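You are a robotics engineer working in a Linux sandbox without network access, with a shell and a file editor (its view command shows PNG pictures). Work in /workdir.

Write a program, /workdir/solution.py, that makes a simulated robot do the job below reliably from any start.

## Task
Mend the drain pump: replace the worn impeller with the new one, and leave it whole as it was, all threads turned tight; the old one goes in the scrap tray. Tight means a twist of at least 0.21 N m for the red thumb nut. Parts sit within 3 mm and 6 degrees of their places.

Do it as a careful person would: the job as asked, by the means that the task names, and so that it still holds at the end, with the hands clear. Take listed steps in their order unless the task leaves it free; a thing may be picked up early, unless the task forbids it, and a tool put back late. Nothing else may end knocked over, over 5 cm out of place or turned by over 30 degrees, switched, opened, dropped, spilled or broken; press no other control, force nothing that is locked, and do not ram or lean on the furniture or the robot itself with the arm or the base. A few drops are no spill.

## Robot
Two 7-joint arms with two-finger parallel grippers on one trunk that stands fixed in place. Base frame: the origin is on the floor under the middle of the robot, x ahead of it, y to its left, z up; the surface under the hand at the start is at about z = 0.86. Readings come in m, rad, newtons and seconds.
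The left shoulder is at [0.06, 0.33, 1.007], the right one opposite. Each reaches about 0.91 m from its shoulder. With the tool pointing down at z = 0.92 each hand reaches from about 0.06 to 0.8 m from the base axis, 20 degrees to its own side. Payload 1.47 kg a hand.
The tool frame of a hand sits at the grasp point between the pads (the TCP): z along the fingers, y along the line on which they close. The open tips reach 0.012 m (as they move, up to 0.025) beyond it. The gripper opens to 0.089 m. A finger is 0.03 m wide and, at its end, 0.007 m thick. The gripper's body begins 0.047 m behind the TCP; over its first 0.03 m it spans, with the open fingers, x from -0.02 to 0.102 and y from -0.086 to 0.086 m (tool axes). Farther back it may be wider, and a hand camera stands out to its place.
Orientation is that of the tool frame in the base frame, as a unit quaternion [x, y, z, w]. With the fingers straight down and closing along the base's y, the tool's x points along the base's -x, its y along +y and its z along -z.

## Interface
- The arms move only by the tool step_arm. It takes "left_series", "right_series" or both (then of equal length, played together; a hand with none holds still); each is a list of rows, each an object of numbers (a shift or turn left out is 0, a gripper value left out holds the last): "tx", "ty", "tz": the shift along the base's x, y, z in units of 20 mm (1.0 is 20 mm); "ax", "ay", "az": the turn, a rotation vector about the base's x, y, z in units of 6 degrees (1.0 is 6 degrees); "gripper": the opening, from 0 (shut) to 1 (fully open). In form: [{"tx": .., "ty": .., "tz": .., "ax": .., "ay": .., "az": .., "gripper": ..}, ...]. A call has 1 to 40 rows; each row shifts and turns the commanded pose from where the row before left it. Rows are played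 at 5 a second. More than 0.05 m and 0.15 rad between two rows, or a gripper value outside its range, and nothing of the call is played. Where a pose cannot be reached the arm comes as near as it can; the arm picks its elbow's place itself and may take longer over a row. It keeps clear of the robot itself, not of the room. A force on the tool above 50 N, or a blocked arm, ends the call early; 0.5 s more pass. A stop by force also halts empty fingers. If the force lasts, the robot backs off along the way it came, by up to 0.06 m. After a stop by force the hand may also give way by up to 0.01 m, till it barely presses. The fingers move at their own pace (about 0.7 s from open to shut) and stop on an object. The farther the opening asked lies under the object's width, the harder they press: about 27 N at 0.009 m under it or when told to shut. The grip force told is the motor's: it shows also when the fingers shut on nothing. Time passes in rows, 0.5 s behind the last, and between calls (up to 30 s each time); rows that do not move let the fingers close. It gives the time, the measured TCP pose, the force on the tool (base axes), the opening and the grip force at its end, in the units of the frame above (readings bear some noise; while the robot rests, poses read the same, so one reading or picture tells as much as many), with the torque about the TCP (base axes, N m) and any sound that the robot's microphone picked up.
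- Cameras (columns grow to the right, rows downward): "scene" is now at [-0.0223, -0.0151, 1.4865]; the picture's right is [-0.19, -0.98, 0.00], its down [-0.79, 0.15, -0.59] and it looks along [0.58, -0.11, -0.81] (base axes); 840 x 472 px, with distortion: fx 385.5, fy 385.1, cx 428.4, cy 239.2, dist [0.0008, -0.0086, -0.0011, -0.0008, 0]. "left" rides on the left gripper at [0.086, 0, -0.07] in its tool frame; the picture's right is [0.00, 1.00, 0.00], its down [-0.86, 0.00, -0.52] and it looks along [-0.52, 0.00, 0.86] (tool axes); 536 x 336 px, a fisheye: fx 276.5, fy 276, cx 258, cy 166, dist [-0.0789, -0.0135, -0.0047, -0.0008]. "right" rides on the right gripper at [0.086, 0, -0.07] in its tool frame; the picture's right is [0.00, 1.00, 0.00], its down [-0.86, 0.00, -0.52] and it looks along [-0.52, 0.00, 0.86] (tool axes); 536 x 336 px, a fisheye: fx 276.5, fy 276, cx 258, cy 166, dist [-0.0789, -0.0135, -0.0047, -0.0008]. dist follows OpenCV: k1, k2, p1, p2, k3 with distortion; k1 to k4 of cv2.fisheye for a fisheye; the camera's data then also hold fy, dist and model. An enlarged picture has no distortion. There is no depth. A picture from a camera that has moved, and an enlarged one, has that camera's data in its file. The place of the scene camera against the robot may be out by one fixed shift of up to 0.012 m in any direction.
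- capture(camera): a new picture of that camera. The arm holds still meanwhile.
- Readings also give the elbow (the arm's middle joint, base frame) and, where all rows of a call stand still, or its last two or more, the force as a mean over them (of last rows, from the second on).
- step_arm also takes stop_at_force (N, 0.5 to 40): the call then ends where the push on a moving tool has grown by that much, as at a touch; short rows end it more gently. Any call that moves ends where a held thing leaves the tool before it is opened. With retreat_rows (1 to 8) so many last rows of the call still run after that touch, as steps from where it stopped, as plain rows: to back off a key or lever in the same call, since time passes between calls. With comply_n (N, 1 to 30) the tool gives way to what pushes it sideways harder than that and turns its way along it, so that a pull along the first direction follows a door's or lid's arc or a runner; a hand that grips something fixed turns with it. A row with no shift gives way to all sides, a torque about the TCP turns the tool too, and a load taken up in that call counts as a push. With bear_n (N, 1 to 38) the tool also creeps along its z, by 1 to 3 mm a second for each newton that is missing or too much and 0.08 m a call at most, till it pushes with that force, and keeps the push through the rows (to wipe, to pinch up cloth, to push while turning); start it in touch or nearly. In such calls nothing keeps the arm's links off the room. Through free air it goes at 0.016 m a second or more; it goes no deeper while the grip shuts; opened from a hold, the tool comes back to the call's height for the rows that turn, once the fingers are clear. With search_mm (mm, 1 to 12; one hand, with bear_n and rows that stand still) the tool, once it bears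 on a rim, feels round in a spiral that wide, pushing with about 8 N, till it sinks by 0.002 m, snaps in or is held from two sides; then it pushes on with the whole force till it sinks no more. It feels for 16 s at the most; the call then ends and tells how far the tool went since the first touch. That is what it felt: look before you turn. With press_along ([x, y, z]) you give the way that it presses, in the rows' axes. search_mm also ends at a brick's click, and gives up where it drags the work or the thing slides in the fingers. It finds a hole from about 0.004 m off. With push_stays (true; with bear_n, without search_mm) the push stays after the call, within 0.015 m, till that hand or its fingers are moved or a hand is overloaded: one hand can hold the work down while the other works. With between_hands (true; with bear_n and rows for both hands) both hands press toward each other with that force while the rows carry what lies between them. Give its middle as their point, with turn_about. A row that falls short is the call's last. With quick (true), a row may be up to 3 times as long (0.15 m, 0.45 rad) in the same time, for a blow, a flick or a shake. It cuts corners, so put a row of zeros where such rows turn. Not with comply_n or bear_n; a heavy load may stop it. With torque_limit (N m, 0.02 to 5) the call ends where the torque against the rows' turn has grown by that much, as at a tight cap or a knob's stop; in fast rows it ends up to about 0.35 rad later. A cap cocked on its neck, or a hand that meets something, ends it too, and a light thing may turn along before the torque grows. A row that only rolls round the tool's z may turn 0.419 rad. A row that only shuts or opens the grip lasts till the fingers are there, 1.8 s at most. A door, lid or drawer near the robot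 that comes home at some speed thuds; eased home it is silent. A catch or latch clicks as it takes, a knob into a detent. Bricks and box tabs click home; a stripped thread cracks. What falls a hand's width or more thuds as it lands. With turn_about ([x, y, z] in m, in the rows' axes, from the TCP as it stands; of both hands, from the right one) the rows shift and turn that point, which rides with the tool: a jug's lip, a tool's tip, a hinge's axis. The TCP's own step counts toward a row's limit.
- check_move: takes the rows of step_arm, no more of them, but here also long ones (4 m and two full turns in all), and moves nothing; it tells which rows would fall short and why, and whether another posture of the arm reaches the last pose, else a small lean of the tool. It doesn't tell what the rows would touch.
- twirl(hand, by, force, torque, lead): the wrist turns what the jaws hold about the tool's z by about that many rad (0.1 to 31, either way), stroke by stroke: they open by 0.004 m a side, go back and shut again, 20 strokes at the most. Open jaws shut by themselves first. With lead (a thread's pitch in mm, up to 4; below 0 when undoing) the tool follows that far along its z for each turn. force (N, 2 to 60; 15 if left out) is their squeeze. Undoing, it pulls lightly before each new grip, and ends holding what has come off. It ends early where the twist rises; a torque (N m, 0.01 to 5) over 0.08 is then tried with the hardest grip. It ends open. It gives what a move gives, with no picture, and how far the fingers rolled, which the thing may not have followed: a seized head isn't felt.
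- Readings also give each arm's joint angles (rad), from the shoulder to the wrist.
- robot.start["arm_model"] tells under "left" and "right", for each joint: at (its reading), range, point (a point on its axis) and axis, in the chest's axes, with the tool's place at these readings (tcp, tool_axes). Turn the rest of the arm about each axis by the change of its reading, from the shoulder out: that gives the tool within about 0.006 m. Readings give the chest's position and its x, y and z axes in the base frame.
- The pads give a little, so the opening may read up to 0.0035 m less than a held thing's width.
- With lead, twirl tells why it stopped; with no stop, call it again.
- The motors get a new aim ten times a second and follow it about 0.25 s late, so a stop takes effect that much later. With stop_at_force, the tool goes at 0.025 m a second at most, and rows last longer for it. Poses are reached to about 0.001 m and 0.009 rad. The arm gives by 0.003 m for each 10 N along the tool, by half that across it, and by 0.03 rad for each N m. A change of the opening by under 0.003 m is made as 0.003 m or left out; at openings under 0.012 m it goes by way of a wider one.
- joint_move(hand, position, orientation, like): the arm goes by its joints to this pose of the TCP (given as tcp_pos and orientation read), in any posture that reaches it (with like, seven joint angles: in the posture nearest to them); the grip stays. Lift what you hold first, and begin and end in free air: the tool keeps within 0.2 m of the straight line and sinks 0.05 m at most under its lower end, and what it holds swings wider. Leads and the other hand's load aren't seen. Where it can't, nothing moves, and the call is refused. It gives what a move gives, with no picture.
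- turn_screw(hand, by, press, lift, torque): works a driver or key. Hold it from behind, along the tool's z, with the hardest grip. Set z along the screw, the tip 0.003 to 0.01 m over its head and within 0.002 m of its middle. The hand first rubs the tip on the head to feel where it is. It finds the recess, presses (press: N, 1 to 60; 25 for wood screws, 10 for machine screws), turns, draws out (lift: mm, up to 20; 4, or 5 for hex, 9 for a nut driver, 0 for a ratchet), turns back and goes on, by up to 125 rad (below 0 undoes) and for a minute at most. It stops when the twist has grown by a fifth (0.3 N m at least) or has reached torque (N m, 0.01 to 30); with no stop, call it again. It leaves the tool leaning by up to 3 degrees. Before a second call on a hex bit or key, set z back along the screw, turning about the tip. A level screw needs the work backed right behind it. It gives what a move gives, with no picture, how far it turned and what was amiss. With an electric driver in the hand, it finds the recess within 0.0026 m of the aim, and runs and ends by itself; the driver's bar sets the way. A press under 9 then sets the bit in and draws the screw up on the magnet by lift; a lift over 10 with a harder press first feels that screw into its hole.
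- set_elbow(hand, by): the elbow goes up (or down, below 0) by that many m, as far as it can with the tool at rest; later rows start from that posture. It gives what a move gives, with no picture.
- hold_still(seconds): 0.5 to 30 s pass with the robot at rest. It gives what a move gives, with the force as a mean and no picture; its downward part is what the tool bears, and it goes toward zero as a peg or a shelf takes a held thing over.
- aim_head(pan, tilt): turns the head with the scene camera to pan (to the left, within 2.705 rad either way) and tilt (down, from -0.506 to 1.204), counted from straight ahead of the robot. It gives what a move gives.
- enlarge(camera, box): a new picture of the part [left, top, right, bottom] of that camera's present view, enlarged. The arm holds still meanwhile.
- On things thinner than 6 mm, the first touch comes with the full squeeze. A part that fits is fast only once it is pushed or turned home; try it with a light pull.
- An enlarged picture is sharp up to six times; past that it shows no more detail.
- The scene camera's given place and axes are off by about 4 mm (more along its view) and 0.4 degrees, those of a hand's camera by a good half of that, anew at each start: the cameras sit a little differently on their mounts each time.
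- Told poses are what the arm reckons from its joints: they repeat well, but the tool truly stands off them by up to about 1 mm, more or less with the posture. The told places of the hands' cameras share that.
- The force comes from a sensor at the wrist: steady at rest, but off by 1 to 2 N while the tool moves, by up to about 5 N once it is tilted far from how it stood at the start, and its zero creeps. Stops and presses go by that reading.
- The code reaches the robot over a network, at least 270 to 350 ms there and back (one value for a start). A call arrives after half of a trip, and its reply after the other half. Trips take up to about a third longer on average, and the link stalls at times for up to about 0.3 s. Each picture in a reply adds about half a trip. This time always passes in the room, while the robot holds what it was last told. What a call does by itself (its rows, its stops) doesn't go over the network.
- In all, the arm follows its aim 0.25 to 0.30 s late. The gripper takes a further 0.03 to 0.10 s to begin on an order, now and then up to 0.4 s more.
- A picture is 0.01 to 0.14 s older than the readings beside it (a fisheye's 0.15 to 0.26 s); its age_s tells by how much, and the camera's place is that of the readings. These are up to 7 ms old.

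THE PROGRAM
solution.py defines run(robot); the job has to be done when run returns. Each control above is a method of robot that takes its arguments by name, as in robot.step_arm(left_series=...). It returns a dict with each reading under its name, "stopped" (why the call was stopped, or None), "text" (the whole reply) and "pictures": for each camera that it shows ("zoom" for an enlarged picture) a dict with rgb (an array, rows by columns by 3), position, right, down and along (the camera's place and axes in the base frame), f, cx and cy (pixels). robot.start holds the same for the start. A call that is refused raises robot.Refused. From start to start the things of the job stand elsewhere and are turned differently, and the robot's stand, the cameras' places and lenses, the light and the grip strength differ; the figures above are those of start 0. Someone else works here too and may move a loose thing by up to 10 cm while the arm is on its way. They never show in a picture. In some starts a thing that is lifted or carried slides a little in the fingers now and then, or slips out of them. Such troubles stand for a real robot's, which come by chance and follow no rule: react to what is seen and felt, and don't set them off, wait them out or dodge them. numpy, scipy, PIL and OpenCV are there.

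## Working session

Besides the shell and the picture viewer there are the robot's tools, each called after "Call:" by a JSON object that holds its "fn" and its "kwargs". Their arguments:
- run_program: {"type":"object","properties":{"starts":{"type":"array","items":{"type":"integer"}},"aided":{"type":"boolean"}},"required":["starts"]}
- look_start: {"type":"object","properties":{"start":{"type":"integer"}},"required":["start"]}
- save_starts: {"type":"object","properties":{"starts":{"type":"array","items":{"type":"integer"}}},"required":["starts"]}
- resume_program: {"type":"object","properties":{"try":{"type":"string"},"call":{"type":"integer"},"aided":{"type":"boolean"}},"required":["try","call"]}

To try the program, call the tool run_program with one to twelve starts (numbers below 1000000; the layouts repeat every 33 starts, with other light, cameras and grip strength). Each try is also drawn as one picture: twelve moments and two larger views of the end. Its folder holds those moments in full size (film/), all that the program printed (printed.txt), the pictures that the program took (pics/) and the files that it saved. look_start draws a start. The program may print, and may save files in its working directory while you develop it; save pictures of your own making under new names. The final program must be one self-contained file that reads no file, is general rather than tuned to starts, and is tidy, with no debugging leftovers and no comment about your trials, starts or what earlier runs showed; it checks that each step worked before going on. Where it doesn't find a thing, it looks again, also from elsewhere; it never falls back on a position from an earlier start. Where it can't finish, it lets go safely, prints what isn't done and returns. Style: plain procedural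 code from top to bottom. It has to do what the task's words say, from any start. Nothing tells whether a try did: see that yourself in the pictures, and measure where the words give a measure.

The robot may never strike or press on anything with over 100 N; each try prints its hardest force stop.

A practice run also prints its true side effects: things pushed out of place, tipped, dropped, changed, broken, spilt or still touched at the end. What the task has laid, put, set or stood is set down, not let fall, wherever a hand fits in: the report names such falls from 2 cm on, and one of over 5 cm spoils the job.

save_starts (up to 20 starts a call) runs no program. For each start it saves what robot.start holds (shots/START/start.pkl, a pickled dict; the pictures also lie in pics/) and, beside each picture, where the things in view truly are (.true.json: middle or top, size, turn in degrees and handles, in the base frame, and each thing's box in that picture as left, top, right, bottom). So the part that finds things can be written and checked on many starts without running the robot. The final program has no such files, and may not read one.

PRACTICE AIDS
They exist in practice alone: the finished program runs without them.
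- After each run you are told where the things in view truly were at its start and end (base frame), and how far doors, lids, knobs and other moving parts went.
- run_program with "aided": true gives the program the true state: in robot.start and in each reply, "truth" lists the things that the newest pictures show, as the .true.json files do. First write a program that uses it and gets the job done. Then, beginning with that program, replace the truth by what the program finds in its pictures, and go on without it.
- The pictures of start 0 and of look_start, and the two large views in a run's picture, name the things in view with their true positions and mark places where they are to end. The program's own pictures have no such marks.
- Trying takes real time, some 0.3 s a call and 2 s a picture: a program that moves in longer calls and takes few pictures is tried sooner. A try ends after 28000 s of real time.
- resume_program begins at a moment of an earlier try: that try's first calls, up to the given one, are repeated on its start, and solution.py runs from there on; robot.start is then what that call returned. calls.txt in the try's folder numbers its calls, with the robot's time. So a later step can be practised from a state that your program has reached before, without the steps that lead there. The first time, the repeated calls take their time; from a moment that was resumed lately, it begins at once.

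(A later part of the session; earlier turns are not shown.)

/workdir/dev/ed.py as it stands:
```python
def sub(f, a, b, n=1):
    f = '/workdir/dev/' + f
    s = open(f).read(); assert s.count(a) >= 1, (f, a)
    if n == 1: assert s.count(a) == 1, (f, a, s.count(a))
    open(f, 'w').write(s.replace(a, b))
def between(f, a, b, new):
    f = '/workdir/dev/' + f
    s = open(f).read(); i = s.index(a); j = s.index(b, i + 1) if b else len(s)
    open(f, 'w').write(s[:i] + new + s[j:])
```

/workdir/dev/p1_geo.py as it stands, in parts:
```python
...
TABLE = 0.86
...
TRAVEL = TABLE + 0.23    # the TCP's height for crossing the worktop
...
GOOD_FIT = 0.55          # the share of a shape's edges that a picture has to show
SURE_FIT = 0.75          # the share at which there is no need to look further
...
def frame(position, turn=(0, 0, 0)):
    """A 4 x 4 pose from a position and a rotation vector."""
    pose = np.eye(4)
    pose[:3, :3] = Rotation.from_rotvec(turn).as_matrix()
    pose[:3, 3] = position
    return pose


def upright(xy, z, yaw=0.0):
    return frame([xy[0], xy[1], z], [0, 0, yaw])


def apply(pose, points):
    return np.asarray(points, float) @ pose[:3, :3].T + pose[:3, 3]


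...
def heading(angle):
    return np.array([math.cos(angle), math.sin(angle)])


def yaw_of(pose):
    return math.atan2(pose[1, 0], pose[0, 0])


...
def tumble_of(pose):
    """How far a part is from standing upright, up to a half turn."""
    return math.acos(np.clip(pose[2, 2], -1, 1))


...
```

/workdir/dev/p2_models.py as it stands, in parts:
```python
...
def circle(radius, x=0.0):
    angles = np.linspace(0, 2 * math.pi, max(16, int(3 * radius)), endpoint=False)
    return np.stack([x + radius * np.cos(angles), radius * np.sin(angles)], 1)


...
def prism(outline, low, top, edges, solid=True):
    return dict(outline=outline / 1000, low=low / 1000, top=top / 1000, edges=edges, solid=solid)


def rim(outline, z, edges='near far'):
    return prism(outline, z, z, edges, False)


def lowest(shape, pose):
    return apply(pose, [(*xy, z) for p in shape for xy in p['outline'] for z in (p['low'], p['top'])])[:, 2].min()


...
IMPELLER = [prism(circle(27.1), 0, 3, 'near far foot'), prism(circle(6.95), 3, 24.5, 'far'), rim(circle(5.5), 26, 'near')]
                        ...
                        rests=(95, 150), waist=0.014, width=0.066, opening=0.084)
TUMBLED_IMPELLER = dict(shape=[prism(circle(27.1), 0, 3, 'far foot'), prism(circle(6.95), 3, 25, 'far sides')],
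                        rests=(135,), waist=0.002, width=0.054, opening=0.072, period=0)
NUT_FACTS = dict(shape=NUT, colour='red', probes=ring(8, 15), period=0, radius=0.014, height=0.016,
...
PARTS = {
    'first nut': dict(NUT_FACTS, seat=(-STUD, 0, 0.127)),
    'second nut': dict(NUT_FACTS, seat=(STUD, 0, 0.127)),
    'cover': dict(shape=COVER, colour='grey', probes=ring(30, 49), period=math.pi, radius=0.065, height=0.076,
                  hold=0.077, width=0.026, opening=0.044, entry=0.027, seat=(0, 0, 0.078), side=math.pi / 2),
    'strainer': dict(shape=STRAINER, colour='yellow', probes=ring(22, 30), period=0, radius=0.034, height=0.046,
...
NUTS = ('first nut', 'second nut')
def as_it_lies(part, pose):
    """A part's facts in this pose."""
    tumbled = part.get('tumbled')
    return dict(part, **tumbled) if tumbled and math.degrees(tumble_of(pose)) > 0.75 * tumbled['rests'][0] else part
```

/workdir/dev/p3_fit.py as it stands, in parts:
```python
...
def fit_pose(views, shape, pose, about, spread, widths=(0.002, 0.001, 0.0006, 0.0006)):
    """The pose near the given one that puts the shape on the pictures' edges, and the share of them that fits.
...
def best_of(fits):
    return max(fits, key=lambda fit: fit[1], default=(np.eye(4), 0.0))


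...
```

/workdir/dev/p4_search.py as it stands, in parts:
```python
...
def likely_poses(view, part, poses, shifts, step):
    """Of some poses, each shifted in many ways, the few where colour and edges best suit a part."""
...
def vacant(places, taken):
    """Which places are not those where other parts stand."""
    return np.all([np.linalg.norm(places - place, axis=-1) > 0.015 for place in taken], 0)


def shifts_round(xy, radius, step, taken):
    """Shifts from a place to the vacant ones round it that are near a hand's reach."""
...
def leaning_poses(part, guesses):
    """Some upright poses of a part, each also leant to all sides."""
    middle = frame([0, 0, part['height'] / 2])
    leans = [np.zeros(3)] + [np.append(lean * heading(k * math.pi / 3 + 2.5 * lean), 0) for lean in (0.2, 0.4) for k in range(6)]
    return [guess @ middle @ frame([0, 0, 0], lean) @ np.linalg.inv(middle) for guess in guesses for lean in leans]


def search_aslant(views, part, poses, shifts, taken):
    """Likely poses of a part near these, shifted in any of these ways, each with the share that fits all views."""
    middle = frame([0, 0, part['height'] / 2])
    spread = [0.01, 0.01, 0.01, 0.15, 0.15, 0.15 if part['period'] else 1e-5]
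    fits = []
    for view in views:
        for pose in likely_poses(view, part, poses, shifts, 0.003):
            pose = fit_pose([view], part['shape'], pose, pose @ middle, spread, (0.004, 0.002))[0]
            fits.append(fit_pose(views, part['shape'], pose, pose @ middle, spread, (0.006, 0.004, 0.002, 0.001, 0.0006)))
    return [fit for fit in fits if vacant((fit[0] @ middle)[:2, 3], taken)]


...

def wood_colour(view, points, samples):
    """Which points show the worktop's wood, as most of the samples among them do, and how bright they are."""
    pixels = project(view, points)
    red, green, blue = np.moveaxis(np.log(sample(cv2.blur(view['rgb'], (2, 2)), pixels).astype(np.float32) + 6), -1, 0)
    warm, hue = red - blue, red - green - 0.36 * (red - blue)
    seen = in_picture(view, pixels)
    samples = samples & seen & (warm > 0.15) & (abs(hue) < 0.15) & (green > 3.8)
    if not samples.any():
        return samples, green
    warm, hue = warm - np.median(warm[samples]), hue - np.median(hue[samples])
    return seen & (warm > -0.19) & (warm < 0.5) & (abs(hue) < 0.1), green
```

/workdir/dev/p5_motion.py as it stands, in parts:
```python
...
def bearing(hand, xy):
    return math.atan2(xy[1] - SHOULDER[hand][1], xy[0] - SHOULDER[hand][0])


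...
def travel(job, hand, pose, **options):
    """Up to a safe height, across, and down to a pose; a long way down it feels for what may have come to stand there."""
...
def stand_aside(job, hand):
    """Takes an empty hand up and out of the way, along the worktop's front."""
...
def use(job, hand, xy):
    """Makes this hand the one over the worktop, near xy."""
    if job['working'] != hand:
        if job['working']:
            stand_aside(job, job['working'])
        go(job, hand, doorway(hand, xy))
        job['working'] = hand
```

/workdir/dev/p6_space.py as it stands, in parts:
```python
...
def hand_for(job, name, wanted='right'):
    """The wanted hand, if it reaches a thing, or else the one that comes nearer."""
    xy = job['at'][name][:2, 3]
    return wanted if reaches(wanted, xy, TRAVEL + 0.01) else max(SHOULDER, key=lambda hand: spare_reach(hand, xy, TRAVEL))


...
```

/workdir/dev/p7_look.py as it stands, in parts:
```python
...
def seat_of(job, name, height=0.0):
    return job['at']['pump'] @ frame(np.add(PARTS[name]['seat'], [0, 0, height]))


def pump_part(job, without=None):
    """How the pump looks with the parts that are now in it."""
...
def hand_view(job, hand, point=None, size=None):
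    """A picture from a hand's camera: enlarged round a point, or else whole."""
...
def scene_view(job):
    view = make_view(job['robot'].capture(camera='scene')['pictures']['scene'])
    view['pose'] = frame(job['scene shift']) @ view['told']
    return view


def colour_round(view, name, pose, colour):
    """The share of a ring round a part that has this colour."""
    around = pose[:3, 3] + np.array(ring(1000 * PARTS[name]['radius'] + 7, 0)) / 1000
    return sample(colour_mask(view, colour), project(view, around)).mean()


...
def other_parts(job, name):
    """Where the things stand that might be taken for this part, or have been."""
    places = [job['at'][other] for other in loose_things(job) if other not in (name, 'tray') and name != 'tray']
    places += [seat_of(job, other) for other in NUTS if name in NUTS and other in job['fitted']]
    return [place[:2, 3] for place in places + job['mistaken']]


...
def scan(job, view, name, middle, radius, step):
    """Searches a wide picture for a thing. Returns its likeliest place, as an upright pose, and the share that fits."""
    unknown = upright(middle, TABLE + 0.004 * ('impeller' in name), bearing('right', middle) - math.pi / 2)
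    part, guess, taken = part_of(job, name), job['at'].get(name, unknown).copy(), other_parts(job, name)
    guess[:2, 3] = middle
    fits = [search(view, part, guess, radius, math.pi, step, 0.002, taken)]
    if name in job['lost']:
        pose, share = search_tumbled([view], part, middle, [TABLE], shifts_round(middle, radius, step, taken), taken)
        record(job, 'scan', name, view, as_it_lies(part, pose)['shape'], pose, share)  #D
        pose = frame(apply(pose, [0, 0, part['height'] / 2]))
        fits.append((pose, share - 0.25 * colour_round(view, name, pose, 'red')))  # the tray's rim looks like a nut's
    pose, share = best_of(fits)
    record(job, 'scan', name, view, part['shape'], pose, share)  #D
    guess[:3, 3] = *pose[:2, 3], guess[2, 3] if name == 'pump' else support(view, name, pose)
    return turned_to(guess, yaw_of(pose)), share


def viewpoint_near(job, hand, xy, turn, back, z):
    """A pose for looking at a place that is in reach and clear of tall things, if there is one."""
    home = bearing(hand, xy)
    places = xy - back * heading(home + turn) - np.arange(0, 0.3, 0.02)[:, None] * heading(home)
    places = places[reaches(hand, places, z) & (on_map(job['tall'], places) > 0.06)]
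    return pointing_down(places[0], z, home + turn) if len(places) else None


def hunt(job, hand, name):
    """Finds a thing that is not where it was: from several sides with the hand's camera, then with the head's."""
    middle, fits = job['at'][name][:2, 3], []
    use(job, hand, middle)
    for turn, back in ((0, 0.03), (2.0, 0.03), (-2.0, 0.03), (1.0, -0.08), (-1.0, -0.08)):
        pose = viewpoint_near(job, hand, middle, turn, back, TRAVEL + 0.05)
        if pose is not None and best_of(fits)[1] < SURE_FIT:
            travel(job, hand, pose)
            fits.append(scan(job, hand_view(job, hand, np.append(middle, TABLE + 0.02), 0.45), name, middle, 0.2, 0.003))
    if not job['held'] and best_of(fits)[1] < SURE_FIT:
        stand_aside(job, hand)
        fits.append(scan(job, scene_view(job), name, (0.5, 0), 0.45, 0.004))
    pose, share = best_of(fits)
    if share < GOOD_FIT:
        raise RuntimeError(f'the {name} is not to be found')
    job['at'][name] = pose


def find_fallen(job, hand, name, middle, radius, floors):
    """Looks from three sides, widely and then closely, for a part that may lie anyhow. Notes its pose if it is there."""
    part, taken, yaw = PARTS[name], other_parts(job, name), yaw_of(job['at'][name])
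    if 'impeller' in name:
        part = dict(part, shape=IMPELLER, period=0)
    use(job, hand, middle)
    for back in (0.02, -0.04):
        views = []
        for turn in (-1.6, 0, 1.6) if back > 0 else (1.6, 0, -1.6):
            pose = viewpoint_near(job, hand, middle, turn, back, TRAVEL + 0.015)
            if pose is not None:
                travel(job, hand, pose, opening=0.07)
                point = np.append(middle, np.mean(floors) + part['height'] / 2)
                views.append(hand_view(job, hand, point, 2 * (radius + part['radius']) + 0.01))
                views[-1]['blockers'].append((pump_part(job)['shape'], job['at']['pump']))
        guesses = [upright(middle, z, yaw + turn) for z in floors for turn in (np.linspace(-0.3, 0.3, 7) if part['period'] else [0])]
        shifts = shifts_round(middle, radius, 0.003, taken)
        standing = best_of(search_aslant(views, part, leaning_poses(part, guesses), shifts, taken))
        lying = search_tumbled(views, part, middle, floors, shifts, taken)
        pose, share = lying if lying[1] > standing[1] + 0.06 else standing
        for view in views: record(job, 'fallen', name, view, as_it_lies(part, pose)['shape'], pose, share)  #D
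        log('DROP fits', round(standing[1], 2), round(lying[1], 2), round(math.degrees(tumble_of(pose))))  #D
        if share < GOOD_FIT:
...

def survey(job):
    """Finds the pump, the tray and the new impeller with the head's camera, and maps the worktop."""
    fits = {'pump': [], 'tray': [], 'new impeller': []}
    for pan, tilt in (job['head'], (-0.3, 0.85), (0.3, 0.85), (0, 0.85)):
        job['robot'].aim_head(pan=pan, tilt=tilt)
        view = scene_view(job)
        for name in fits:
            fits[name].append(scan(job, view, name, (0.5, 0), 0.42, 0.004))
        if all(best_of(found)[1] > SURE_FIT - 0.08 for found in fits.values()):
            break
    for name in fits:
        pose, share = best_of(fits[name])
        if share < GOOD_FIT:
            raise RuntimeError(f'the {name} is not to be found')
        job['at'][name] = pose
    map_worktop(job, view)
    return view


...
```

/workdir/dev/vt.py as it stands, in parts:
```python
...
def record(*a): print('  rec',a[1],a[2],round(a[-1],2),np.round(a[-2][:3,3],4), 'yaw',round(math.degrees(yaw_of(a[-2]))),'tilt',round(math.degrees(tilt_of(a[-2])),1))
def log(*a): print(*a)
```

```bash
cd /workdir; grep -n "DROP\|TROUBLE\|laid\|=====\|scan\|fallen" runs/042_start295/log.txt | cut -c1-200 | awk '!/fallen/ || (++c % 3 == 0)' | sed -n 1,70p
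```

```text
1:===== step 0 find the things calls=0 t=None wall=0
6:  <1> scan pump share=0.85 at=[445.5, -50.7, 861.8] yaw=-54.3 tilt=0.1 err=[7.4, -10.6, 1.8] dyaw=0.7 truetilt=0
7:  <2> scan tray share=0.94 at=[541.8, 149.0, 861.6] yaw=-89.9 tilt=0.2 
8:  <3> scan new impeller share=0.88 at=[387.0, 124.6, 865.9] yaw=-81.1 tilt=0.0 err=[7.0, -10.4, 1.9] dyaw=-0.1 truetilt=0
37:DROP[new impeller,88]
46:  <14> fallen new impeller share=0.35 at=[457.1, -43.9, 982.8] yaw=-140.6 tilt=7.2 err=[-151.4, -21.3, 122.7] dyaw=25.4 truetilt=0
47:DROP fits 0.35 0.38 7
53:  <17> fallen new impeller share=0.88 at=[607.2, -21.1, 859.7] yaw=-140.6 tilt=0.1 err=[-0.8, -0.1, -0.3] dyaw=25.4 truetilt=0
54:DROP fits 0.88 0.28 0
60:  <20> fallen new impeller share=0.93 at=[606.9, -20.8, 860.6] yaw=-140.6 tilt=0.1 err=[-1.0, 0.2, 0.6] dyaw=25.4 truetilt=0
61:DROP fits 0.93 0.41 0
94:DROP[new impeller,88]
103:  <26> fallen new impeller share=0.38 at=[442.9, -14.9, 992.2] yaw=-119.8 tilt=140.6 err=[-163.6, 35.6, 109.2] dyaw=24.2 truetilt=138
104:DROP fits 0.31 0.38 141
110:  <29> fallen new impeller share=0.74 at=[614.1, -50.2, 882.4] yaw=-59.8 tilt=138.4 err=[-1.0, -0.3, -0.3] dyaw=24.2 truetilt=138
111:DROP fits 0.39 0.74 138
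117:  <32> fallen new impeller share=0.93 at=[613.9, -49.6, 884.2] yaw=-59.9 tilt=138.0 err=[-1.3, 0.4, 1.6] dyaw=24.1 truetilt=138
118:DROP fits 0.81 0.93 138
135:laid new impeller [0.5242 0.0644 0.8829] 56 0.4
147:  <35> fallen new impeller share=0.54 at=[526.6, 69.8, 859.0] yaw=-36.6 tilt=0.5 err=[3.7, 2.7, -1.0] dyaw=-0.6 truetilt=0
148:DROP fits 0.54 0.41 0
150:  <36> scan new impeller share=0.70 at=[355.3, -84.3, 877.5] yaw=90.0 tilt=136.9 err=[-167.6, -160.2, -5.0] dyaw=6.0 truetilt=0
151:  <37> scan new impeller share=0.94 at=[524.7, 63.0, 858.5] yaw=-34.9 tilt=0.0 err=[1.7, -4.0, -1.5] dyaw=1.1 truetilt=0
157:  <40> fallen new impeller share=0.52 at=[527.0, 69.1, 859.6] yaw=-34.9 tilt=0.3 err=[4.1, 2.0, -0.4] dyaw=1.1 truetilt=0
158:DROP fits 0.52 0.41 0
159:!!!!! TROUBLE right new impeller the new impeller is not where it seems to be ['recover:1582', 'track_down:1102']
167:  <43> fallen new impeller share=0.44 at=[520.5, 57.2, 854.4] yaw=-34.8 tilt=37.3 err=[-6.6, -16.5, -8.3] dyaw=1.2 truetilt=0
168:DROP fits 0.44 0.38 37
170:  <44> scan new impeller share=0.67 at=[359.1, -82.8, 881.6] yaw=89.7 tilt=129.1 err=[-162.8, -159.8, 0.4] dyaw=5.7 truetilt=0
171:  <45> scan new impeller share=0.67 at=[360.2, -92.8, 873.4] yaw=0.0 tilt=0.0 err=[-162.8, -159.8, 13.4] dyaw=-24.0 truetilt=0
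173:  <46> scan new impeller share=0.72 at=[448.9, -52.8, 885.4] yaw=-165.0 tilt=138.3 err=[-65.8, -117.3, 2.7] dyaw=-9.0 truetilt=0
174:  <47> scan new impeller share=0.72 at=[457.2, -50.3, 875.7] yaw=0.0 tilt=0.0 err=[-65.8, -117.3, 15.7] dyaw=-24.0 truetilt=0
176:  <48> scan new impeller share=0.49 at=[497.9, -57.7, 887.7] yaw=14.9 tilt=131.8 err=[-34.1, -128.3, 6.0] dyaw=-9.1 truetilt=0
177:  <49> scan new impeller share=0.50 at=[524.1, 78.7, 859.7] yaw=-13.2 tilt=0.0 err=[1.1, 11.7, -0.3] dyaw=22.8 truetilt=0
179:  <50> scan new impeller share=0.68 at=[343.3, -47.5, 888.7] yaw=-120.0 tilt=133.4 err=[-177.5, -105.3, 6.7] dyaw=-24.0 truetilt=0
180:  <51> scan new impeller share=0.68 at=[345.5, -38.3, 879.7] yaw=0.0 tilt=0.0 err=[-177.5, -105.3, 19.7] dyaw=-24.0 truetilt=0
182:  <52> scan new impeller share=0.35 at=[373.1, 176.4, 883.7] yaw=106.5 tilt=128.3 err=[-148.7, 99.3, 2.7] dyaw=22.5 truetilt=0
183:  <53> scan new impeller share=0.51 at=[362.7, -2.8, 860.3] yaw=-36.1 tilt=0.0 err=[-160.3, -69.8, 0.3] dyaw=-0.1 truetilt=0
186:  <54> scan new impeller share=0.61 at=[652.3, -169.1, 886.0] yaw=0.2 tilt=140.2 err=[121.1, -237.6, 3.0] dyaw=-23.8 truetilt=0
187:  <55> scan new impeller share=0.62 at=[698.6, -169.5, 859.8] yaw=-57.4 tilt=0.0 err=[175.6, -236.5, -0.2] dyaw=-21.4 truetilt=0
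194:  <58> fallen new impeller share=0.24 at=[494.8, -63.5, 881.6] yaw=2.4 tilt=31.4 err=[-21.6, -128.9, 19.7] dyaw=-21.6 truetilt=0
195:DROP fits 0.24 0.27 31
196:!!!!! TROUBLE right new impeller the new impeller is not where it seems to be ['recover:1582', 'track_down:1102']
207:  <61> fallen new impeller share=0.46 at=[527.8, 71.1, 870.1] yaw=-38.4 tilt=31.4 err=[9.5, 8.9, 8.2] dyaw=-2.4 truetilt=0
208:DROP fits 0.46 0.36 31
210:  <62> scan new impeller share=0.69 at=[361.4, -83.5, 882.5] yaw=74.9 tilt=131.5 err=[-164.0, -159.9, 0.9] dyaw=-9.1 truetilt=0
211:  <63> scan new impeller share=0.69 at=[359.0, -92.9, 873.9] yaw=0.0 tilt=0.0 err=[-164.0, -159.9, 13.9] dyaw=-24.0 truetilt=0
213:  <64> scan new impeller share=0.64 at=[436.9, -36.5, 889.6] yaw=-105.3 tilt=140.9 err=[-82.6, -96.1, 6.5] dyaw=-9.3 truetilt=0
214:  <65> scan new impeller share=0.64 at=[440.4, -29.1, 879.5] yaw=0.0 tilt=0.0 err=[-82.6, -96.1, 19.5] dyaw=-24.0 truetilt=0
216:  <66> scan new impeller share=0.74 at=[634.6, 170.4, 894.7] yaw=-151.1 tilt=123.8 err=[120.3, 109.7, 14.5] dyaw=4.9 truetilt=0
217:  <67> scan new impeller share=0.74 at=[643.3, 176.7, 887.5] yaw=0.0 tilt=0.0 err=[120.3, 109.7, 27.5] dyaw=-24.0 truetilt=0
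219:  <68> scan new impeller share=0.74 at=[383.5, -77.4, 884.0] yaw=-135.0 tilt=133.4 err=[-132.1, -138.6, 2.1] dyaw=21.0 truetilt=0
220:  <69> scan new impeller share=0.74 at=[390.9, -71.6, 875.1] yaw=0.0 tilt=0.0 err=[-132.1, -138.6, 15.1] dyaw=-24.0 truetilt=0
222:  <70> scan new impeller share=0.79 at=[389.0, -13.9, 881.3] yaw=14.6 tilt=148.5 err=[-140.6, -82.2, -2.7] dyaw=-9.4 truetilt=0
223:  <71> scan new impeller share=0.79 at=[382.4, -15.2, 870.3] yaw=0.0 tilt=0.0 err=[-140.6, -82.2, 10.3] dyaw=-24.0 truetilt=0
232:  <74> fallen new impeller share=0.31 at=[430.8, 26.3, 857.5] yaw=-4.8 tilt=34.0 err=[-97.6, -45.5, -4.7] dyaw=-28.8 truetilt=0
233:DROP fits 0.31 0.3 34
234:!!!!! TROUBLE right new impeller the new impeller is not where it seems to be ['recover:1582', 'track_down:1102']
245:  <77> fallen new impeller share=0.47 at=[433.7, 28.0, 835.9] yaw=-40.6 tilt=40.2 err=[-95.7, -44.4, -27.1] dyaw=-4.6 truetilt=0
246:DROP fits 0.47 0.33 40
248:  <78> scan new impeller share=0.78 at=[369.6, -82.8, 891.4] yaw=-15.8 tilt=140.4 err=[-161.0, -146.5, 8.4] dyaw=20.2 truetilt=0
249:  <79> scan new impeller share=0.78 at=[362.0, -79.5, 881.4] yaw=0.0 tilt=0.0 err=[-161.0, -146.5, 21.4] dyaw=-24.0 truetilt=0
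258:  <82> fallen new impeller share=0.42 at=[382.0, -60.6, 871.1] yaw=-42.7 tilt=83.7 err=[-131.0, -119.5, -0.4] dyaw=-6.7 truetilt=0
259:DROP fits 0.42 0.27 84
260:!!!!! TROUBLE right new impeller the new impeller is not where it seems to be ['recover:1582', 'track_down:1102']
271:  <85> fallen new impeller share=0.47 at=[527.7, 71.1, 872.5] yaw=-36.3 tilt=31.8 err=[8.6, 9.7, 10.5] dyaw=-0.3 truetilt=0
272:DROP fits 0.47 0.43 32
274:  <86> scan new impeller share=0.68 at=[435.2, -40.3, 883.4] yaw=-135.1 tilt=139.2 err=[-81.6, -101.5, 0.6] dyaw=20.9 truetilt=0
275:  <87> scan new impeller share=0.68 at=[441.4, -34.5, 873.6] yaw=0.0 tilt=0.0 err=[-81.6, -101.5, 13.6] dyaw=-24.0 truetilt=0
277:  <88> scan new impeller share=0.00 at=[0.0, 0.0, 0.0] yaw=0.0 tilt=0.0 err=[-523.0, -67.0, -860.0] dyaw=-24.0 truetilt=0
```

```bash
cd /workdir; cat dev/rec.py dev/ed.py; cat tmp/x3.py tmp/x4.tpl; cat tmp/u1.py; cat dev/sm.py; nproc
```

```text
from vt import *
import pickle
def records(d):
    out=[]
    with open(f'/workdir/runs/{d}/rec.pkl','rb') as f:
        while True:
            try: r=pickle.load(f)
            except EOFError: break
            v=dict(r['view']); v['rgb']=cv2.imdecode(r['jpg'],1)[...,::-1].copy()
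            v['soft']=cv2.GaussianBlur(np.sqrt(v['rgb'].astype(np.float32)+12),(0,0),.8); r['view']=v; r['run']=d; out.append(r)
    return out
if __name__=='__main__':
    # rec.py cols scale run:n,n,n ... (n with r = raw)
    ims=[]; k=float(sys.argv[2])
    for a in sys.argv[3:]:
        d,ns=a.split(':'); R={r['n']:r for r in records(d)}
        for n in ns.split(','):
            r=R[int(n.rstrip('r'))]
            if n.endswith('r'):
                im=cv2.resize(r['view']['rgb'][...,::-1],None,fx=k,fy=k,interpolation=cv2.INTER_CUBIC); N=int(536*k); c=np.zeros((N,N,3),np.uint8); c[:im.shape[0],:im.shape[1]]=im[:N,:N]; ims.append(c)
            else: ims.append(draw(r['view'],r['shape'],r['pose'],k,f"{d} {n} {r['tag']} {r['name']} {r['share']:.2f}"))
    mont(ims,int(sys.argv[1]))
def sub(f, a, b, n=1):
    f = '/workdir/dev/' + f
    s = open(f).read(); assert s.count(a) >= 1, (f, a)
    if n == 1: assert s.count(a) == 1, (f, a, s.count(a))
    open(f, 'w').write(s.replace(a, b))
def between(f, a, b, new):
    f = '/workdir/dev/' + f
    s = open(f).read(); i = s.index(a); j = s.index(b, i + 1) if b else len(s)
    open(f, 'w').write(s[:i] + new + s[j:])

# induced drops (practice only)
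_play, _close_on = play, close_on
DROPS = dict(arm=None, done=set(), rng=None)
def close_on(job, hand, name, at):
    _close_on(job, hand, name, at)
    if DROPS['rng'] is None:
        DROPS['rng'] = np.random.default_rng(int(job['robot'].start['pictures']['scene']['rgb'].astype(np.int64).sum()))
    key = (name, name in job['fitted'])
    DROPS['arm'] = None
    if key not in DROPS['done'] and name not in job['lost']:
        DROPS['done'].add(key)
        if DROPS['rng'].random() < 0.4:
            DROPS['arm'] = (tool_pose(job, hand)[2, 3], DROPS['rng'].uniform(0.015, 0.07), key)
def play(job, hand, rows, **options):
    if DROPS['arm'] and job['held'] and job['held']['hand'] == hand:
        z0, h, key = DROPS['arm']
        z = job['aim'][hand][2, 3] + np.cumsum([0.02 * r['tz'] for r in rows])
        if (z > z0 + h).any():
            k = int((z > z0 + h).argmax()) + 1
            w = PARTS[key[0]]['width']
            DROPS['arm'] = None
            log(f"DROP[{key[0]},{'pump' if key[1] else 'table'},{(z[k - 1] - z0) * 1000:.0f}]")
            rows = rows[:k] + [row(), row(), fingers_to(w + 0.012), row(), fingers_to(w - 0.011)] + rows[k:]
    return _play(job, hand, rows, **options)

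# resume right after a slip (practice only)
_debug_begin = debug_begin
def debug_begin(robot):
    p, job = _debug_begin(robot)
    job['now'] = robot.start
    job['aim']['right'] = tool_pose(job, 'right')
    lose(job, 'NAME', job['aim']['right'])
    back_off(job)
    return p, job
import sys; sys.path.insert(0,'/workdir/dev')
from rec import *
import time, glob, os
from multiprocessing import Pool
TRUE = {'pump': 'drain pump motor', 'cover': 'pump cover', 'first nut': 'red thumb nut', 'second nut': 'red thumb nut', 'strainer': 'lint strainer', 'tray': 'scrap tray'}
def groups(run):
    R=[r for r in records(run) if r['tag']=='fallen' and r['name']!='cover']
    G=[]
    for r in R:
        if G and G[-1][-1]['n']==r['n']-1 and np.allclose(G[-1][-1]['pose'],r['pose']) and len(G[-1])<3: G[-1].append(r)
        else: G.append([r])
    return G
def work(run):
    out=[]
    for g in groups(run)[:8]:
        name=g[0]['name']; part=PARTS[name]; views=[r['view'] for r in g]
        ts=[t for t in g[-1]['truth'] if t['name']==TRUE.get(name,name)]
        ts=[t for t in ts if sum(in_picture(v,project(v,np.array(t['centre'])),20) for v in views)==len(views)]
        for t in ts:
            c=np.array(t['centre']); t0=time.time()
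            floors=[TABLE+.002] if c[2]<.91 else c[2]-part['height']/2+np.array([-.012,-.004,.004,.012])
            p=dict(part,shape=IMPELLER,period=0) if 'impeller' in name else part
            sh=shifts_round(c[:2]+.001,.03,.003,())
            up=best_of(search_aslant(views,p,leaning_poses(p,[upright(c[:2]+.001,z) for z in floors]),sh,()))
            tu=search_tumbled(views,part,c[:2]+.001,floors,sh,())
            f=lambda x:f"{x[1]:.2f}@{math.degrees(tumble_of(x[0])):.0f}/{np.linalg.norm(apply(x[0],[0,0,part['height']/2])-c)*1000:.0f}"
            out.append(f"{run} <{g[0]['n']}> {name} true={t.get('tilt')} z={c[2]:.3f} up {f(up)} tumbled {f(tu)} {time.time()-t0:.0f}s")
    return out
if __name__=='__main__':
    runs=[f.split('/')[-2] for f in sorted(glob.glob('/workdir/runs/0[23]*/log.txt')) if f.split('/')[-2]>='029' and any(k in open(f).read() for k in ('fallen first','fallen second','fallen strainer','fallen new','fallen worn'))]
    print(len(runs), os.cpu_count())
    with Pool(os.cpu_count()) as P:
        for o in P.imap(work,runs):
            for l in o: print(l,flush=True)
"""sm.py run-prefix : short summary of each try"""
import sys, glob, re
for d in sorted(glob.glob(f'/workdir/runs/{sys.argv[1]}*')):
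    try: L = open(d + '/log.txt').read().split('\n')
    except FileNotFoundError: continue
    out = []; low = {}
    for l in L:
        if l.startswith('====='):
            m = re.search(r'step (\d+)', l); out.append(f"|{m.group(1) if m else 'end ' + l.split('t=')[1]}")
        elif l.startswith('!!!!!'): out.append('\n   !' + l[14:].split(' [')[0] + ' @' + l.split(' [')[1].split(',')[-1].strip(" ']") + '\n')
        elif l.startswith('lowered'): out.append('L' + l.split()[-1])
        elif l.startswith('searched'): out.append('s' + l.split()[-1])
        elif l.startswith('DROP'): out.append(l)
        elif l.startswith('rubbed'): out.append('r' + l.split()[-1])
        elif l.startswith('height'):
            if abs(float(l.split()[-1])) > 1: out.append('h' + l.split()[-1])
        elif l.startswith('wring'):
            out.append('w' + l.split()[-1])
        elif l.startswith('spots'):
            if float(l.split()[1]) < .015: out.append('m' + l.split()[1])
        elif l.startswith('bare'):
            a = l.split()
            if float(a[1]) < float(a[3]): out.append('B' + a[1])
        elif '> slid' in l: out.append('SLID<' + re.search(r'<(\d+)>', l).group(1) + '>')
        elif 'share=' in l:
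            s = float(re.search(r'share=([\d.]+)', l).group(1))
            if s < 0.62 or 'fallen' in l: out.append(f"{l.split()[1]}<{re.search(r'<([0-9]+)>', l).group(1)}>{s}")
    print(d.split('/')[-1], ' '.join(out))
2
```

```bash
cd /workdir/dev; python rec.py 4 0.8 042_start295:33,34,35,37,38,39,40,44
```

```text
(no output)
```

View /workdir/tmp/a.png

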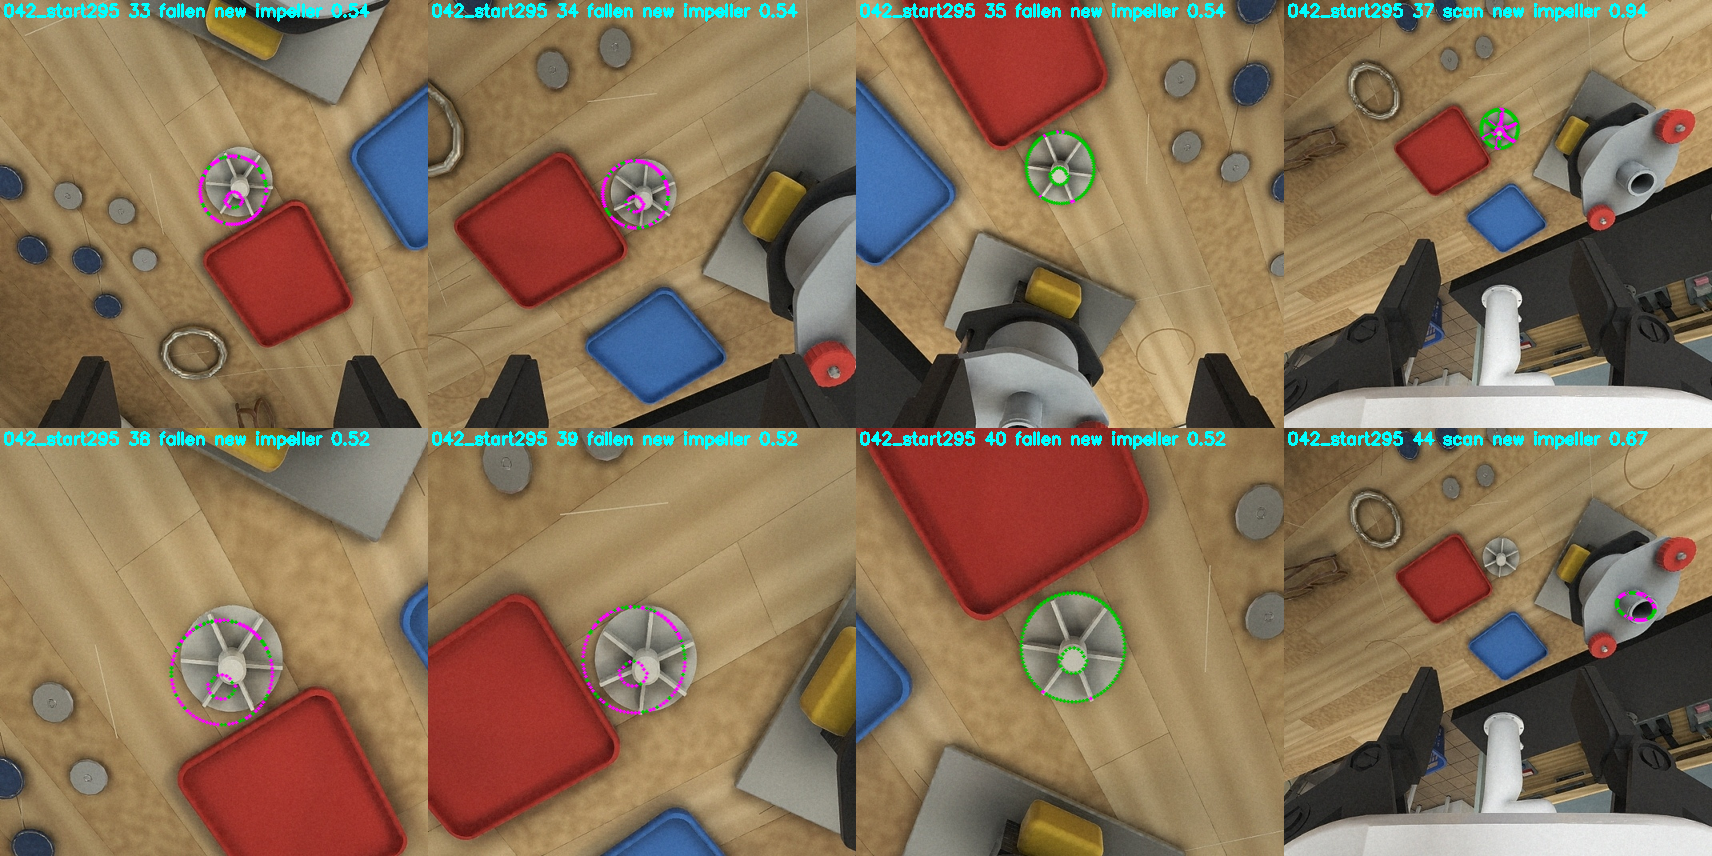

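```bash
cd /workdir; sed -n 136,147p runs/042_start295/log.txt | cut -c1-120; cp -r dev dev_old7; cd dev; cat > ../tmp/e.py <<'EOF'
from ed import *
sub('p2_models.py', """TUMBLED_IMPELLER = dict(shape=[prism(circle(27.1), 0, 3, 'far foot'), prism(circle(6.95), 3, 25, 'far sides')],
                        rests=(135,),""", """TUMBLED_IMPELLER = dict(shape=[prism(circle(27.1), 0, 3, 'far foot'), prism(circle(6.95), 3, 25, 'far sides'), rim(circle(3.2), 0)],
                        rests=(138, 180),""")
between('p4_search.py', "def search_aslant(", "def wood_colour(", '''def search_aslant(views, part, poses, floors, shifts, taken):
    """Likely poses of a part near these, shifted in any of these ways, each with the share that fits all views."""
    middle = frame([0, 0, part['height'] / 2])
    spread = [0.01, 0.01, 0.01, 0.15, 0.15, 0.15 if part['period'] else 1e-5]
    fits = []
    for view in views:
        for pose in likely_poses(view, part, poses, shifts, 0.003):
            pose = fit_pose([view], part['shape'], pose, pose @ middle, spread, (0.004, 0.002))[0]
            fits.append(fit_pose(views, part['shape'], pose, pose @ middle, spread, (0.006, 0.004, 0.002, 0.001, 0.0006)))
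    return [(pose, share) for pose, share in fits
            if vacant((pose @ middle)[:2, 3], taken) and floors[0] - 0.012 < lowest(part['shape'], pose) < floors[-1] + 0.012]


def search_tumbled(views, part, xy, floors, shifts, taken):
    """The likeliest pose of a part that has fallen over on one of these floors, and the share that fits."""
    part, fits = dict(part, **part.get('tumbled', dict(rests=()))), []
    for angle in part['rests']:
        lying = frame([0, 0, 0], [0, math.radians(angle), 0]) @ frame([0, 0, -part['waist']])
        poses = [upright(xy, floor - lowest(part['shape'], lying), math.radians(yaw)) @ lying
                 for floor in floors for yaw in range(0, 360, 15 if angle < 180 else 360)]
        fits += [fit for fit in search_aslant(views, part, poses, floors, shifts, taken)
                 if abs(tumble_of(fit[0]) - tumble_of(lying)) < 0.3]
    return best_of(fits)


''')
between('p7_look.py', "def hunt(", "def survey(", '''def hunt(job, hand, name):
    """Finds a thing that is not where it was: from several sides with the hand's camera, then with the head's."""
    middle, fits = job['at'][name][:2, 3], []
    use(job, hand, middle)
    for turn, back in ((0, 0.03), (2.0, 0.03), (-2.0, 0.03), (1.0, -0.08), (-1.0, -0.08)):
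        pose = viewpoint_near(job, hand, middle, turn, back, TRAVEL + 0.05)
        if pose is not None and best_of(fits)[1] < SURE_FIT:
            travel(job, hand, pose)
            fits.append(scan(job, hand_view(job, hand, np.append(middle, TABLE + 0.02), 0.45), name, middle, 0.2, 0.003))
    if not job['held'] and best_of(fits)[1] < SURE_FIT:
        stand_aside(job, hand)
        fits.append(scan(job, scene_view(job), name, (0.5, 0), 0.45, 0.004))
    pose, share = best_of(fits)
    if share < GOOD_FIT:
        raise RuntimeError(f'the {name} is not to be found')
    job['at'][name] = pose


def look_round(job, hand, point, size, back):
    """Pictures of a point from three sides. A camera that has not been measured is only shifted, so that they agree."""
    turn, shift = (1.6, 0) if job['camera'][hand]['error'].any() else (0, 0.06)
    views = []
    for side in (-1, 0, 1) if back > 0 else (1, 0, -1):
        xy = point[:2] + side * shift * heading(bearing(hand, point) + math.pi / 2)
        pose = viewpoint_near(job, hand, xy, side * turn + bearing(hand, point) - bearing(hand, xy), back, TRAVEL + 0.015)
        if pose is not None:
            travel(job, hand, pose, opening=0.07)
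            views.append(beside_pump(job, hand_view(job, hand, point, size)))
    return views


def find_fallen(job, hand, name, middle, radius, floors):
    """Looks widely and then closely for a part that may lie anyhow. Notes its pose if it is there."""
    part, taken, yaw = PARTS[name], other_parts(job, name), yaw_of(job['at'][name])
    if 'impeller' in name:
        part = dict(part, shape=IMPELLER, period=0)
    use(job, hand, middle)
    for back in (0.02, -0.04):
        point = np.append(middle, np.mean(floors) + part['height'] / 2)
        views = look_round(job, hand, point, 2 * (radius + part['radius']) + 0.01, back)
        guesses = [upright(middle, z, yaw + turn) for z in floors for turn in (np.linspace(-0.3, 0.3, 7) if part['period'] else [0])]
        shifts = shifts_round(middle, radius, 0.003, taken)
        standing = best_of(search_aslant(views, part, leaning_poses(part, guesses), floors, shifts, taken))
        lying = search_tumbled(views, part, middle, floors, shifts, taken)
        pose, share = lying if lying[1] > standing[1] + 0.06 else standing
        for view in views: record(job, 'fallen', name, view, as_it_lies(part, pose)['shape'], pose, share)  #D
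        log('DROP fits', round(standing[1], 2), round(lying[1], 2), round(math.degrees(tumble_of(pose))))  #D
        if share < GOOD_FIT:
            return False
        middle, radius, yaw = apply(pose, [0, 0, part['height'] / 2])[:2], 0.02, yaw_of(pose)
    job['at'][name] = pose
    return True


def track_down(job, name):
    """Finds a lost part, on the pump or anywhere on the worktop."""
    last, pump = job['at'][name], job['at']['pump'][:2, 3]
    on_pump = seat_of(job, name)[2, 3] + np.arange(0.003, PARTS[name]['entry'] + 0.012, 0.008)
    near_pump = np.linalg.norm(last[:2, 3] - pump) < 0.13
    if not (near_pump and find_fallen(job, 'right', name, pump, 0.07 if name in NUTS else 0.03, on_pump)
            or find_fallen(job, hand_for(job, name), name, last[:2, 3], 0.1, [TABLE + 0.002])):
        hunt(job, hand_for(job, name), name)
        if not find_fallen(job, hand_for(job, name), name, job['at'][name][:2, 3], 0.06, [TABLE + 0.002]):
            job['mistaken'], job['at'][name] = job['mistaken'][-1:] + [job['at'][name]], last
            raise RuntimeError(f'the {name} is not where it seems to be')
    job['mistaken'].clear()


''')
sub('p7_look.py', '''def colour_round(view''', '''def beside_pump(job, view):
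    """A view in which nothing is looked for where the pump stands in the way."""
    return dict(view, blockers=view['blockers'] + [(pump_part(job)['shape'], job['at']['pump'])])


def colour_round(view''')
sub('p7_look.py', """        pose, share = search_tumbled([view], part, middle, [TABLE], shifts_round(middle, radius, step, taken), taken)
""", """        shifts = shifts_round(middle, radius, step, taken)
        pose, share = search_tumbled([beside_pump(job, view)], part, middle, [TABLE], shifts, taken)
""")
EOF
python ../tmp/e.py 2>&1 || PYTHONPATH=. python ../tmp/e.py; cat vt.py | head -20; grep -h "fallen cover" ../runs/03*/log.txt | awk '{print $4,$5,$6,$7,$9,$10,$11,$12}' | uniq | awk -F'[= ]' '$2>0.55' | head -40
```

```text
  [119] t=302 r n=2 p=[518.0, 70.3, 892.2] yaw=-45.3 S=52 e=[0.0, -0.0, 0.0] F=[0.2, 0.0, -0.5] T=[-0.04, 0.01, 0.0] g=7
  [120] t=303 r n=3 p=[517.8, 70.3, 921.8] yaw=-44.8 S=52 e=[-0.2, -0.0, -0.4] F=[0.1, 0.0, -0.2] T=[-0.02, 0.01, 0.0] g
  [121] t=307 r n=12 p=[517.1, 71.4, 1089.0] yaw=-44.9 e=[-0.8, 1.1, -1.0] F=[0.0, 0.0, -0.2] T=[0.0, 0.01, 0.0] g=71.6 
  [122] t=312 r n=14 p=[271.6, 70.4, 1202.1] yaw=62.1 e=[1.6, -0.6, 2.1] F=[0.2, 0.2, -0.1] T=[-0.03, 0.03, 0.0] g=71.6 
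  [123] t=315 r n=15 p=[280.1, -521.1, 1249.6] yaw=-40.6 e=[0.1, -1.1, -0.4] F=[0.1, 0.2, -0.1] T=[-0.01, 0.04, 0.0] g=7
  [124] t=320 l n=12 p=[271.1, 56.5, 1200.1] yaw=-52.6 e=[1.1, 0.5, 0.1] F=[-0.2, 0.2, 0.3] T=[-0.03, -0.03, 0.01] g=88.
  [125] t=322 l n=9 p=[542.4, 72.8, 1105.3] yaw=-122.1 e=[-0.1, -0.2, 0.3] F=[-0.2, -0.4, 0.3] T=[0.05, -0.02, 0.01] g=7
  [127] t=327 l n=12 p=[514.7, 65.8, 1104.3] yaw=-29.9 e=[-0.0, -0.2, -0.7] F=[0.2, 0.1, 0.0] T=[-0.02, 0.02, 0.01] g=70
  [129] t=330 l n=12 p=[522.0, 38.0, 1104.7] yaw=61.6 e=[-0.5, -0.4, -0.3] F=[0.0, 0.4, 0.2] T=[-0.06, 0.01, 0.01] g=70.
  <33> fallen new impeller share=0.54 at=[526.6, 69.8, 859.0] yaw=-36.6 tilt=0.5 err=[3.7, 2.7, -1.0] dyaw=-0.6 truetilt
  <34> fallen new impeller share=0.54 at=[526.6, 69.8, 859.0] yaw=-36.6 tilt=0.5 err=[3.7, 2.7, -1.0] dyaw=-0.6 truetilt
  <35> fallen new impeller share=0.54 at=[526.6, 69.8, 859.0] yaw=-36.6 tilt=0.5 err=[3.7, 2.7, -1.0] dyaw=-0.6 truetilt
Traceback (most recent call last):
  File "/workdir/dev/../tmp/e.py", line 1, in <module>
    from ed import *
ModuleNotFoundError: No module named 'ed'
import json,glob,sys
for f in ('p1_geo','p2_models','p3_fit','p4_search','p5_motion','p6_space','p7_look','p8_job'): exec(open(f'/workdir/dev/{f}.py').read())
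cal4=np.load('/workdir/tmp/cal4.npy')[:6]
CAM=np.eye(4); CAM[:3,3]=[.086,0,-.07]; a_=math.atan2(.516,.857); CAM[:3,:3]=np.array([[0,1,0],[-math.cos(a_),0,-math.sin(a_)],[-math.sin(a_),0,math.cos(a_)]]).T
def load(path,cal=None,gap=.089):
    p=json.load(open(path+'.json')); p['rgb']=cv2.imread(path+'.png')[...,::-1].copy()
    v=make_view(p); v['tool']=v['told']@np.linalg.inv(CAM)
    if cal is not None: v['pose']=moved(v['told'],cal)
    v['blockers']=[(fingers(gap),v['tool'])]; v['name']=path[-30:]
    return v
def pic(f,gap=.089):
    r,n=f.split('/'); return load(glob.glob(f'/workdir/runs/{r}_start*/pics/{n}_*.png')[0][:-4],cal4,gap)
def draw(v,shape,pose,k=1.5,txt=''):
    im=cv2.resize(v['rgb'][...,::-1],None,fx=k,fy=k,interpolation=cv2.INTER_CUBIC)
    e=find_edges(v,shape,pose,.0006)
    if e is not None:
        m=misfit(e,pose); uv=project(v,apply(pose,e['points']))
        for q,r,w in zip(uv,m,e['weight']):
            cv2.circle(im,tuple(int(x) for x in np.round(((q+.5)*k-.5)*16)),20,(0,200,0) if abs(r)<.45 and w>.2 else (255,0,255),-1,cv2.LINE_AA,4)
    cv2.putText(im,txt,(3,16),0,.55,(255,255,0),2)
share=0.99 at=[526.0, -61.1, 859.6] tilt=0.1 err=[0.2, -0.1, -0.4]
share=0.89 at=[425.2, -180.0, 859.8] tilt=0.1 err=[0.7, -0.4, -0.2]
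share=0.77 at=[476.2, 30.8, 938.1] tilt=0.1 err=[-0.1, 1.4, 0.1]
share=0.94 at=[656.1, -213.3, 859.4] tilt=0.2 err=[1.4, -0.8, -0.6]
share=0.89 at=[424.9, -62.6, 958.6] tilt=9.1 err=[1.1, 0.3, -0.2]
share=0.86 at=[425.7, -24.5, 937.9] tilt=0.3 err=[1.1, -0.3, -0.2]
share=0.89 at=[473.3, -25.3, 958.5] tilt=8.5 err=[1.3, -0.6, -0.6]
share=0.89 at=[475.6, -17.7, 966.1] tilt=0.4 err=[1.0, -0.2, 0.0]
share=0.97 at=[542.4, -221.6, 859.1] tilt=0.3 err=[-0.1, -0.9, -0.9]
```

```bash
cd /workdir; grep -c look_round dev/p7_look.py; sed -e "s/for z in floors\]),sh,())/for z in floors]),floors,sh,())/" -e "s/runs=\[f.split.*$/runs=sys.argv[1:]/" -e "s/groups(run)\[:8\]/groups(run)[:14]/" tmp/u1.py > tmp/u1b.py; timeout 560 python tmp/u1b.py 042_start267 042_start284 042_start210 042_start252
```

```text
2
4 2
042_start267 <15> new impeller true=180 z=0.873 up 0.34@15/45 tumbled 0.96@178/1 4s
042_start267 <18> new impeller true=180 z=0.873 up 0.00@0/1017 tumbled 0.88@179/1 4s
042_start267 <24> new impeller true=180 z=0.873 up 0.28@10/10 tumbled 0.94@179/1 4s
042_start267 <27> new impeller true=180 z=0.873 up 0.00@0/1017 tumbled 0.86@177/2 4s
042_start267 <33> new impeller true=180 z=0.873 up 0.00@0/1017 tumbled 0.88@177/1 4s
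042_start267 <36> new impeller true=180 z=0.873 up 0.21@23/35 tumbled 0.79@177/1 4s
042_start267 <42> new impeller true=180 z=0.873 up 0.00@0/1017 tumbled 1.00@178/1 4s
042_start267 <45> new impeller true=180 z=0.873 up 0.00@0/1017 tumbled 0.64@177/2 4s
042_start267 <51> new impeller true=180 z=0.873 up 0.00@0/1017 tumbled 0.96@178/1 4s
042_start284 <12> new impeller true=0 z=0.878 up 0.95@0/0 tumbled 0.49@130/8 4s
042_start284 <15> new impeller true=0 z=0.878 up 0.95@0/1 tumbled 0.43@133/16 5s
042_start284 <26> new impeller true=180 z=0.873 up 0.00@0/1069 tumbled 0.93@178/0 4s
042_start284 <29> new impeller true=180 z=0.873 up 0.00@0/1069 tumbled 0.93@179/1 4s
042_start284 <32> new impeller true=180 z=0.873 up 0.00@0/1069 tumbled 0.97@178/0 4s
042_start284 <35> new impeller true=180 z=0.873 up 0.00@0/1069 tumbled 0.89@177/1 4s
042_start284 <38> new impeller true=180 z=0.873 up 0.00@0/1069 tumbled 0.93@178/1 4s
042_start284 <41> new impeller true=180 z=0.873 up 0.00@0/1069 tumbled 0.95@179/0 4s
042_start284 <44> new impeller true=180 z=0.873 up 0.00@0/1069 tumbled 0.97@178/0 4s
042_start284 <47> new impeller true=180 z=0.873 up 0.00@0/1069 tumbled 0.94@179/1 4s
042_start284 <50> new impeller true=180 z=0.873 up 0.00@0/1069 tumbled 0.98@178/1 4s
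042_start284 <53> new impeller true=180 z=0.873 up 0.00@0/1069 tumbled 0.95@179/1 4s
042_start284 <56> new impeller true=180 z=0.873 up 0.00@0/1069 tumbled 0.96@178/1 4s
042_start210 <15> new impeller true=138 z=0.873 up 0.64@38/22 tumbled 0.98@138/2 3s
042_start210 <18> new impeller true=138 z=0.873 up 0.64@38/22 tumbled 0.98@138/1 4s
042_start210 <21> new impeller true=138 z=0.873 up 0.68@38/20 tumbled 1.00@138/2 4s
042_start210 <24> new impeller true=138 z=0.873 up 0.63@38/21 tumbled 0.99@138/1 4s
042_start210 <27> new impeller true=0 z=0.873 up 0.92@0/2 tumbled 0.00@0/952 3s
042_start210 <30> new impeller true=0 z=0.873 up 0.88@0/1 tumbled 0.43@141/5 4s
042_start210 <36> new impeller true=0 z=0.873 up 0.91@0/2 tumbled 0.43@133/7 3s
042_start210 <39> new impeller true=0 z=0.873 up 0.79@0/2 tumbled 0.41@134/4 4s
042_start210 <48> first nut true=0 z=0.868 up 0.84@3/2 tumbled 0.61@34/3 4s
042_start210 <51> first nut true=0 z=0.868 up 0.93@0/2 tumbled 0.60@33/2 5s
042_start210 <57> first nut true=0 z=0.868 up 0.84@2/2 tumbled 0.68@35/3 4s
042_start210 <60> first nut true=0 z=0.868 up 0.96@0/1 tumbled 0.62@30/3 5s
042_start210 <66> first nut true=0 z=0.054 up 0.00@0/184 tumbled 0.00@0/184 0s
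042_start210 <66> first nut true=0 z=0.995 up 0.86@1/1 tumbled 0.78@36/3 6s
042_start252 <12> new impeller true=0 z=0.873 up 0.90@0/1 tumbled 0.42@135/1 3s
042_start252 <15> new impeller true=0 z=0.873 up 0.70@0/1 tumbled 0.39@129/7 4s
042_start252 <26> new impeller true=138 z=0.873 up 0.82@42/25 tumbled 0.95@138/2 4s
042_start252 <29> new impeller true=138 z=0.873 up 0.85@42/24 tumbled 0.97@138/2 4s
042_start252 <35> new impeller true=138 z=0.873 up 0.77@41/24 tumbled 0.96@139/1 4s
042_start252 <38> new impeller true=138 z=0.873 up 0.87@42/25 tumbled 0.98@138/2 4s
042_start252 <44> new impeller true=138 z=0.873 up 0.80@41/24 tumbled 0.95@139/1 4s
042_start252 <47> new impeller true=138 z=0.873 up 0.85@42/24 tumbled 0.97@138/2 4s
042_start252 <53> new impeller true=138 z=0.873 up 0.80@42/24 tumbled 0.95@138/1 4s
042_start252 <56> new impeller true=138 z=0.873 up 0.85@42/24 tumbled 0.99@138/2 4s
```

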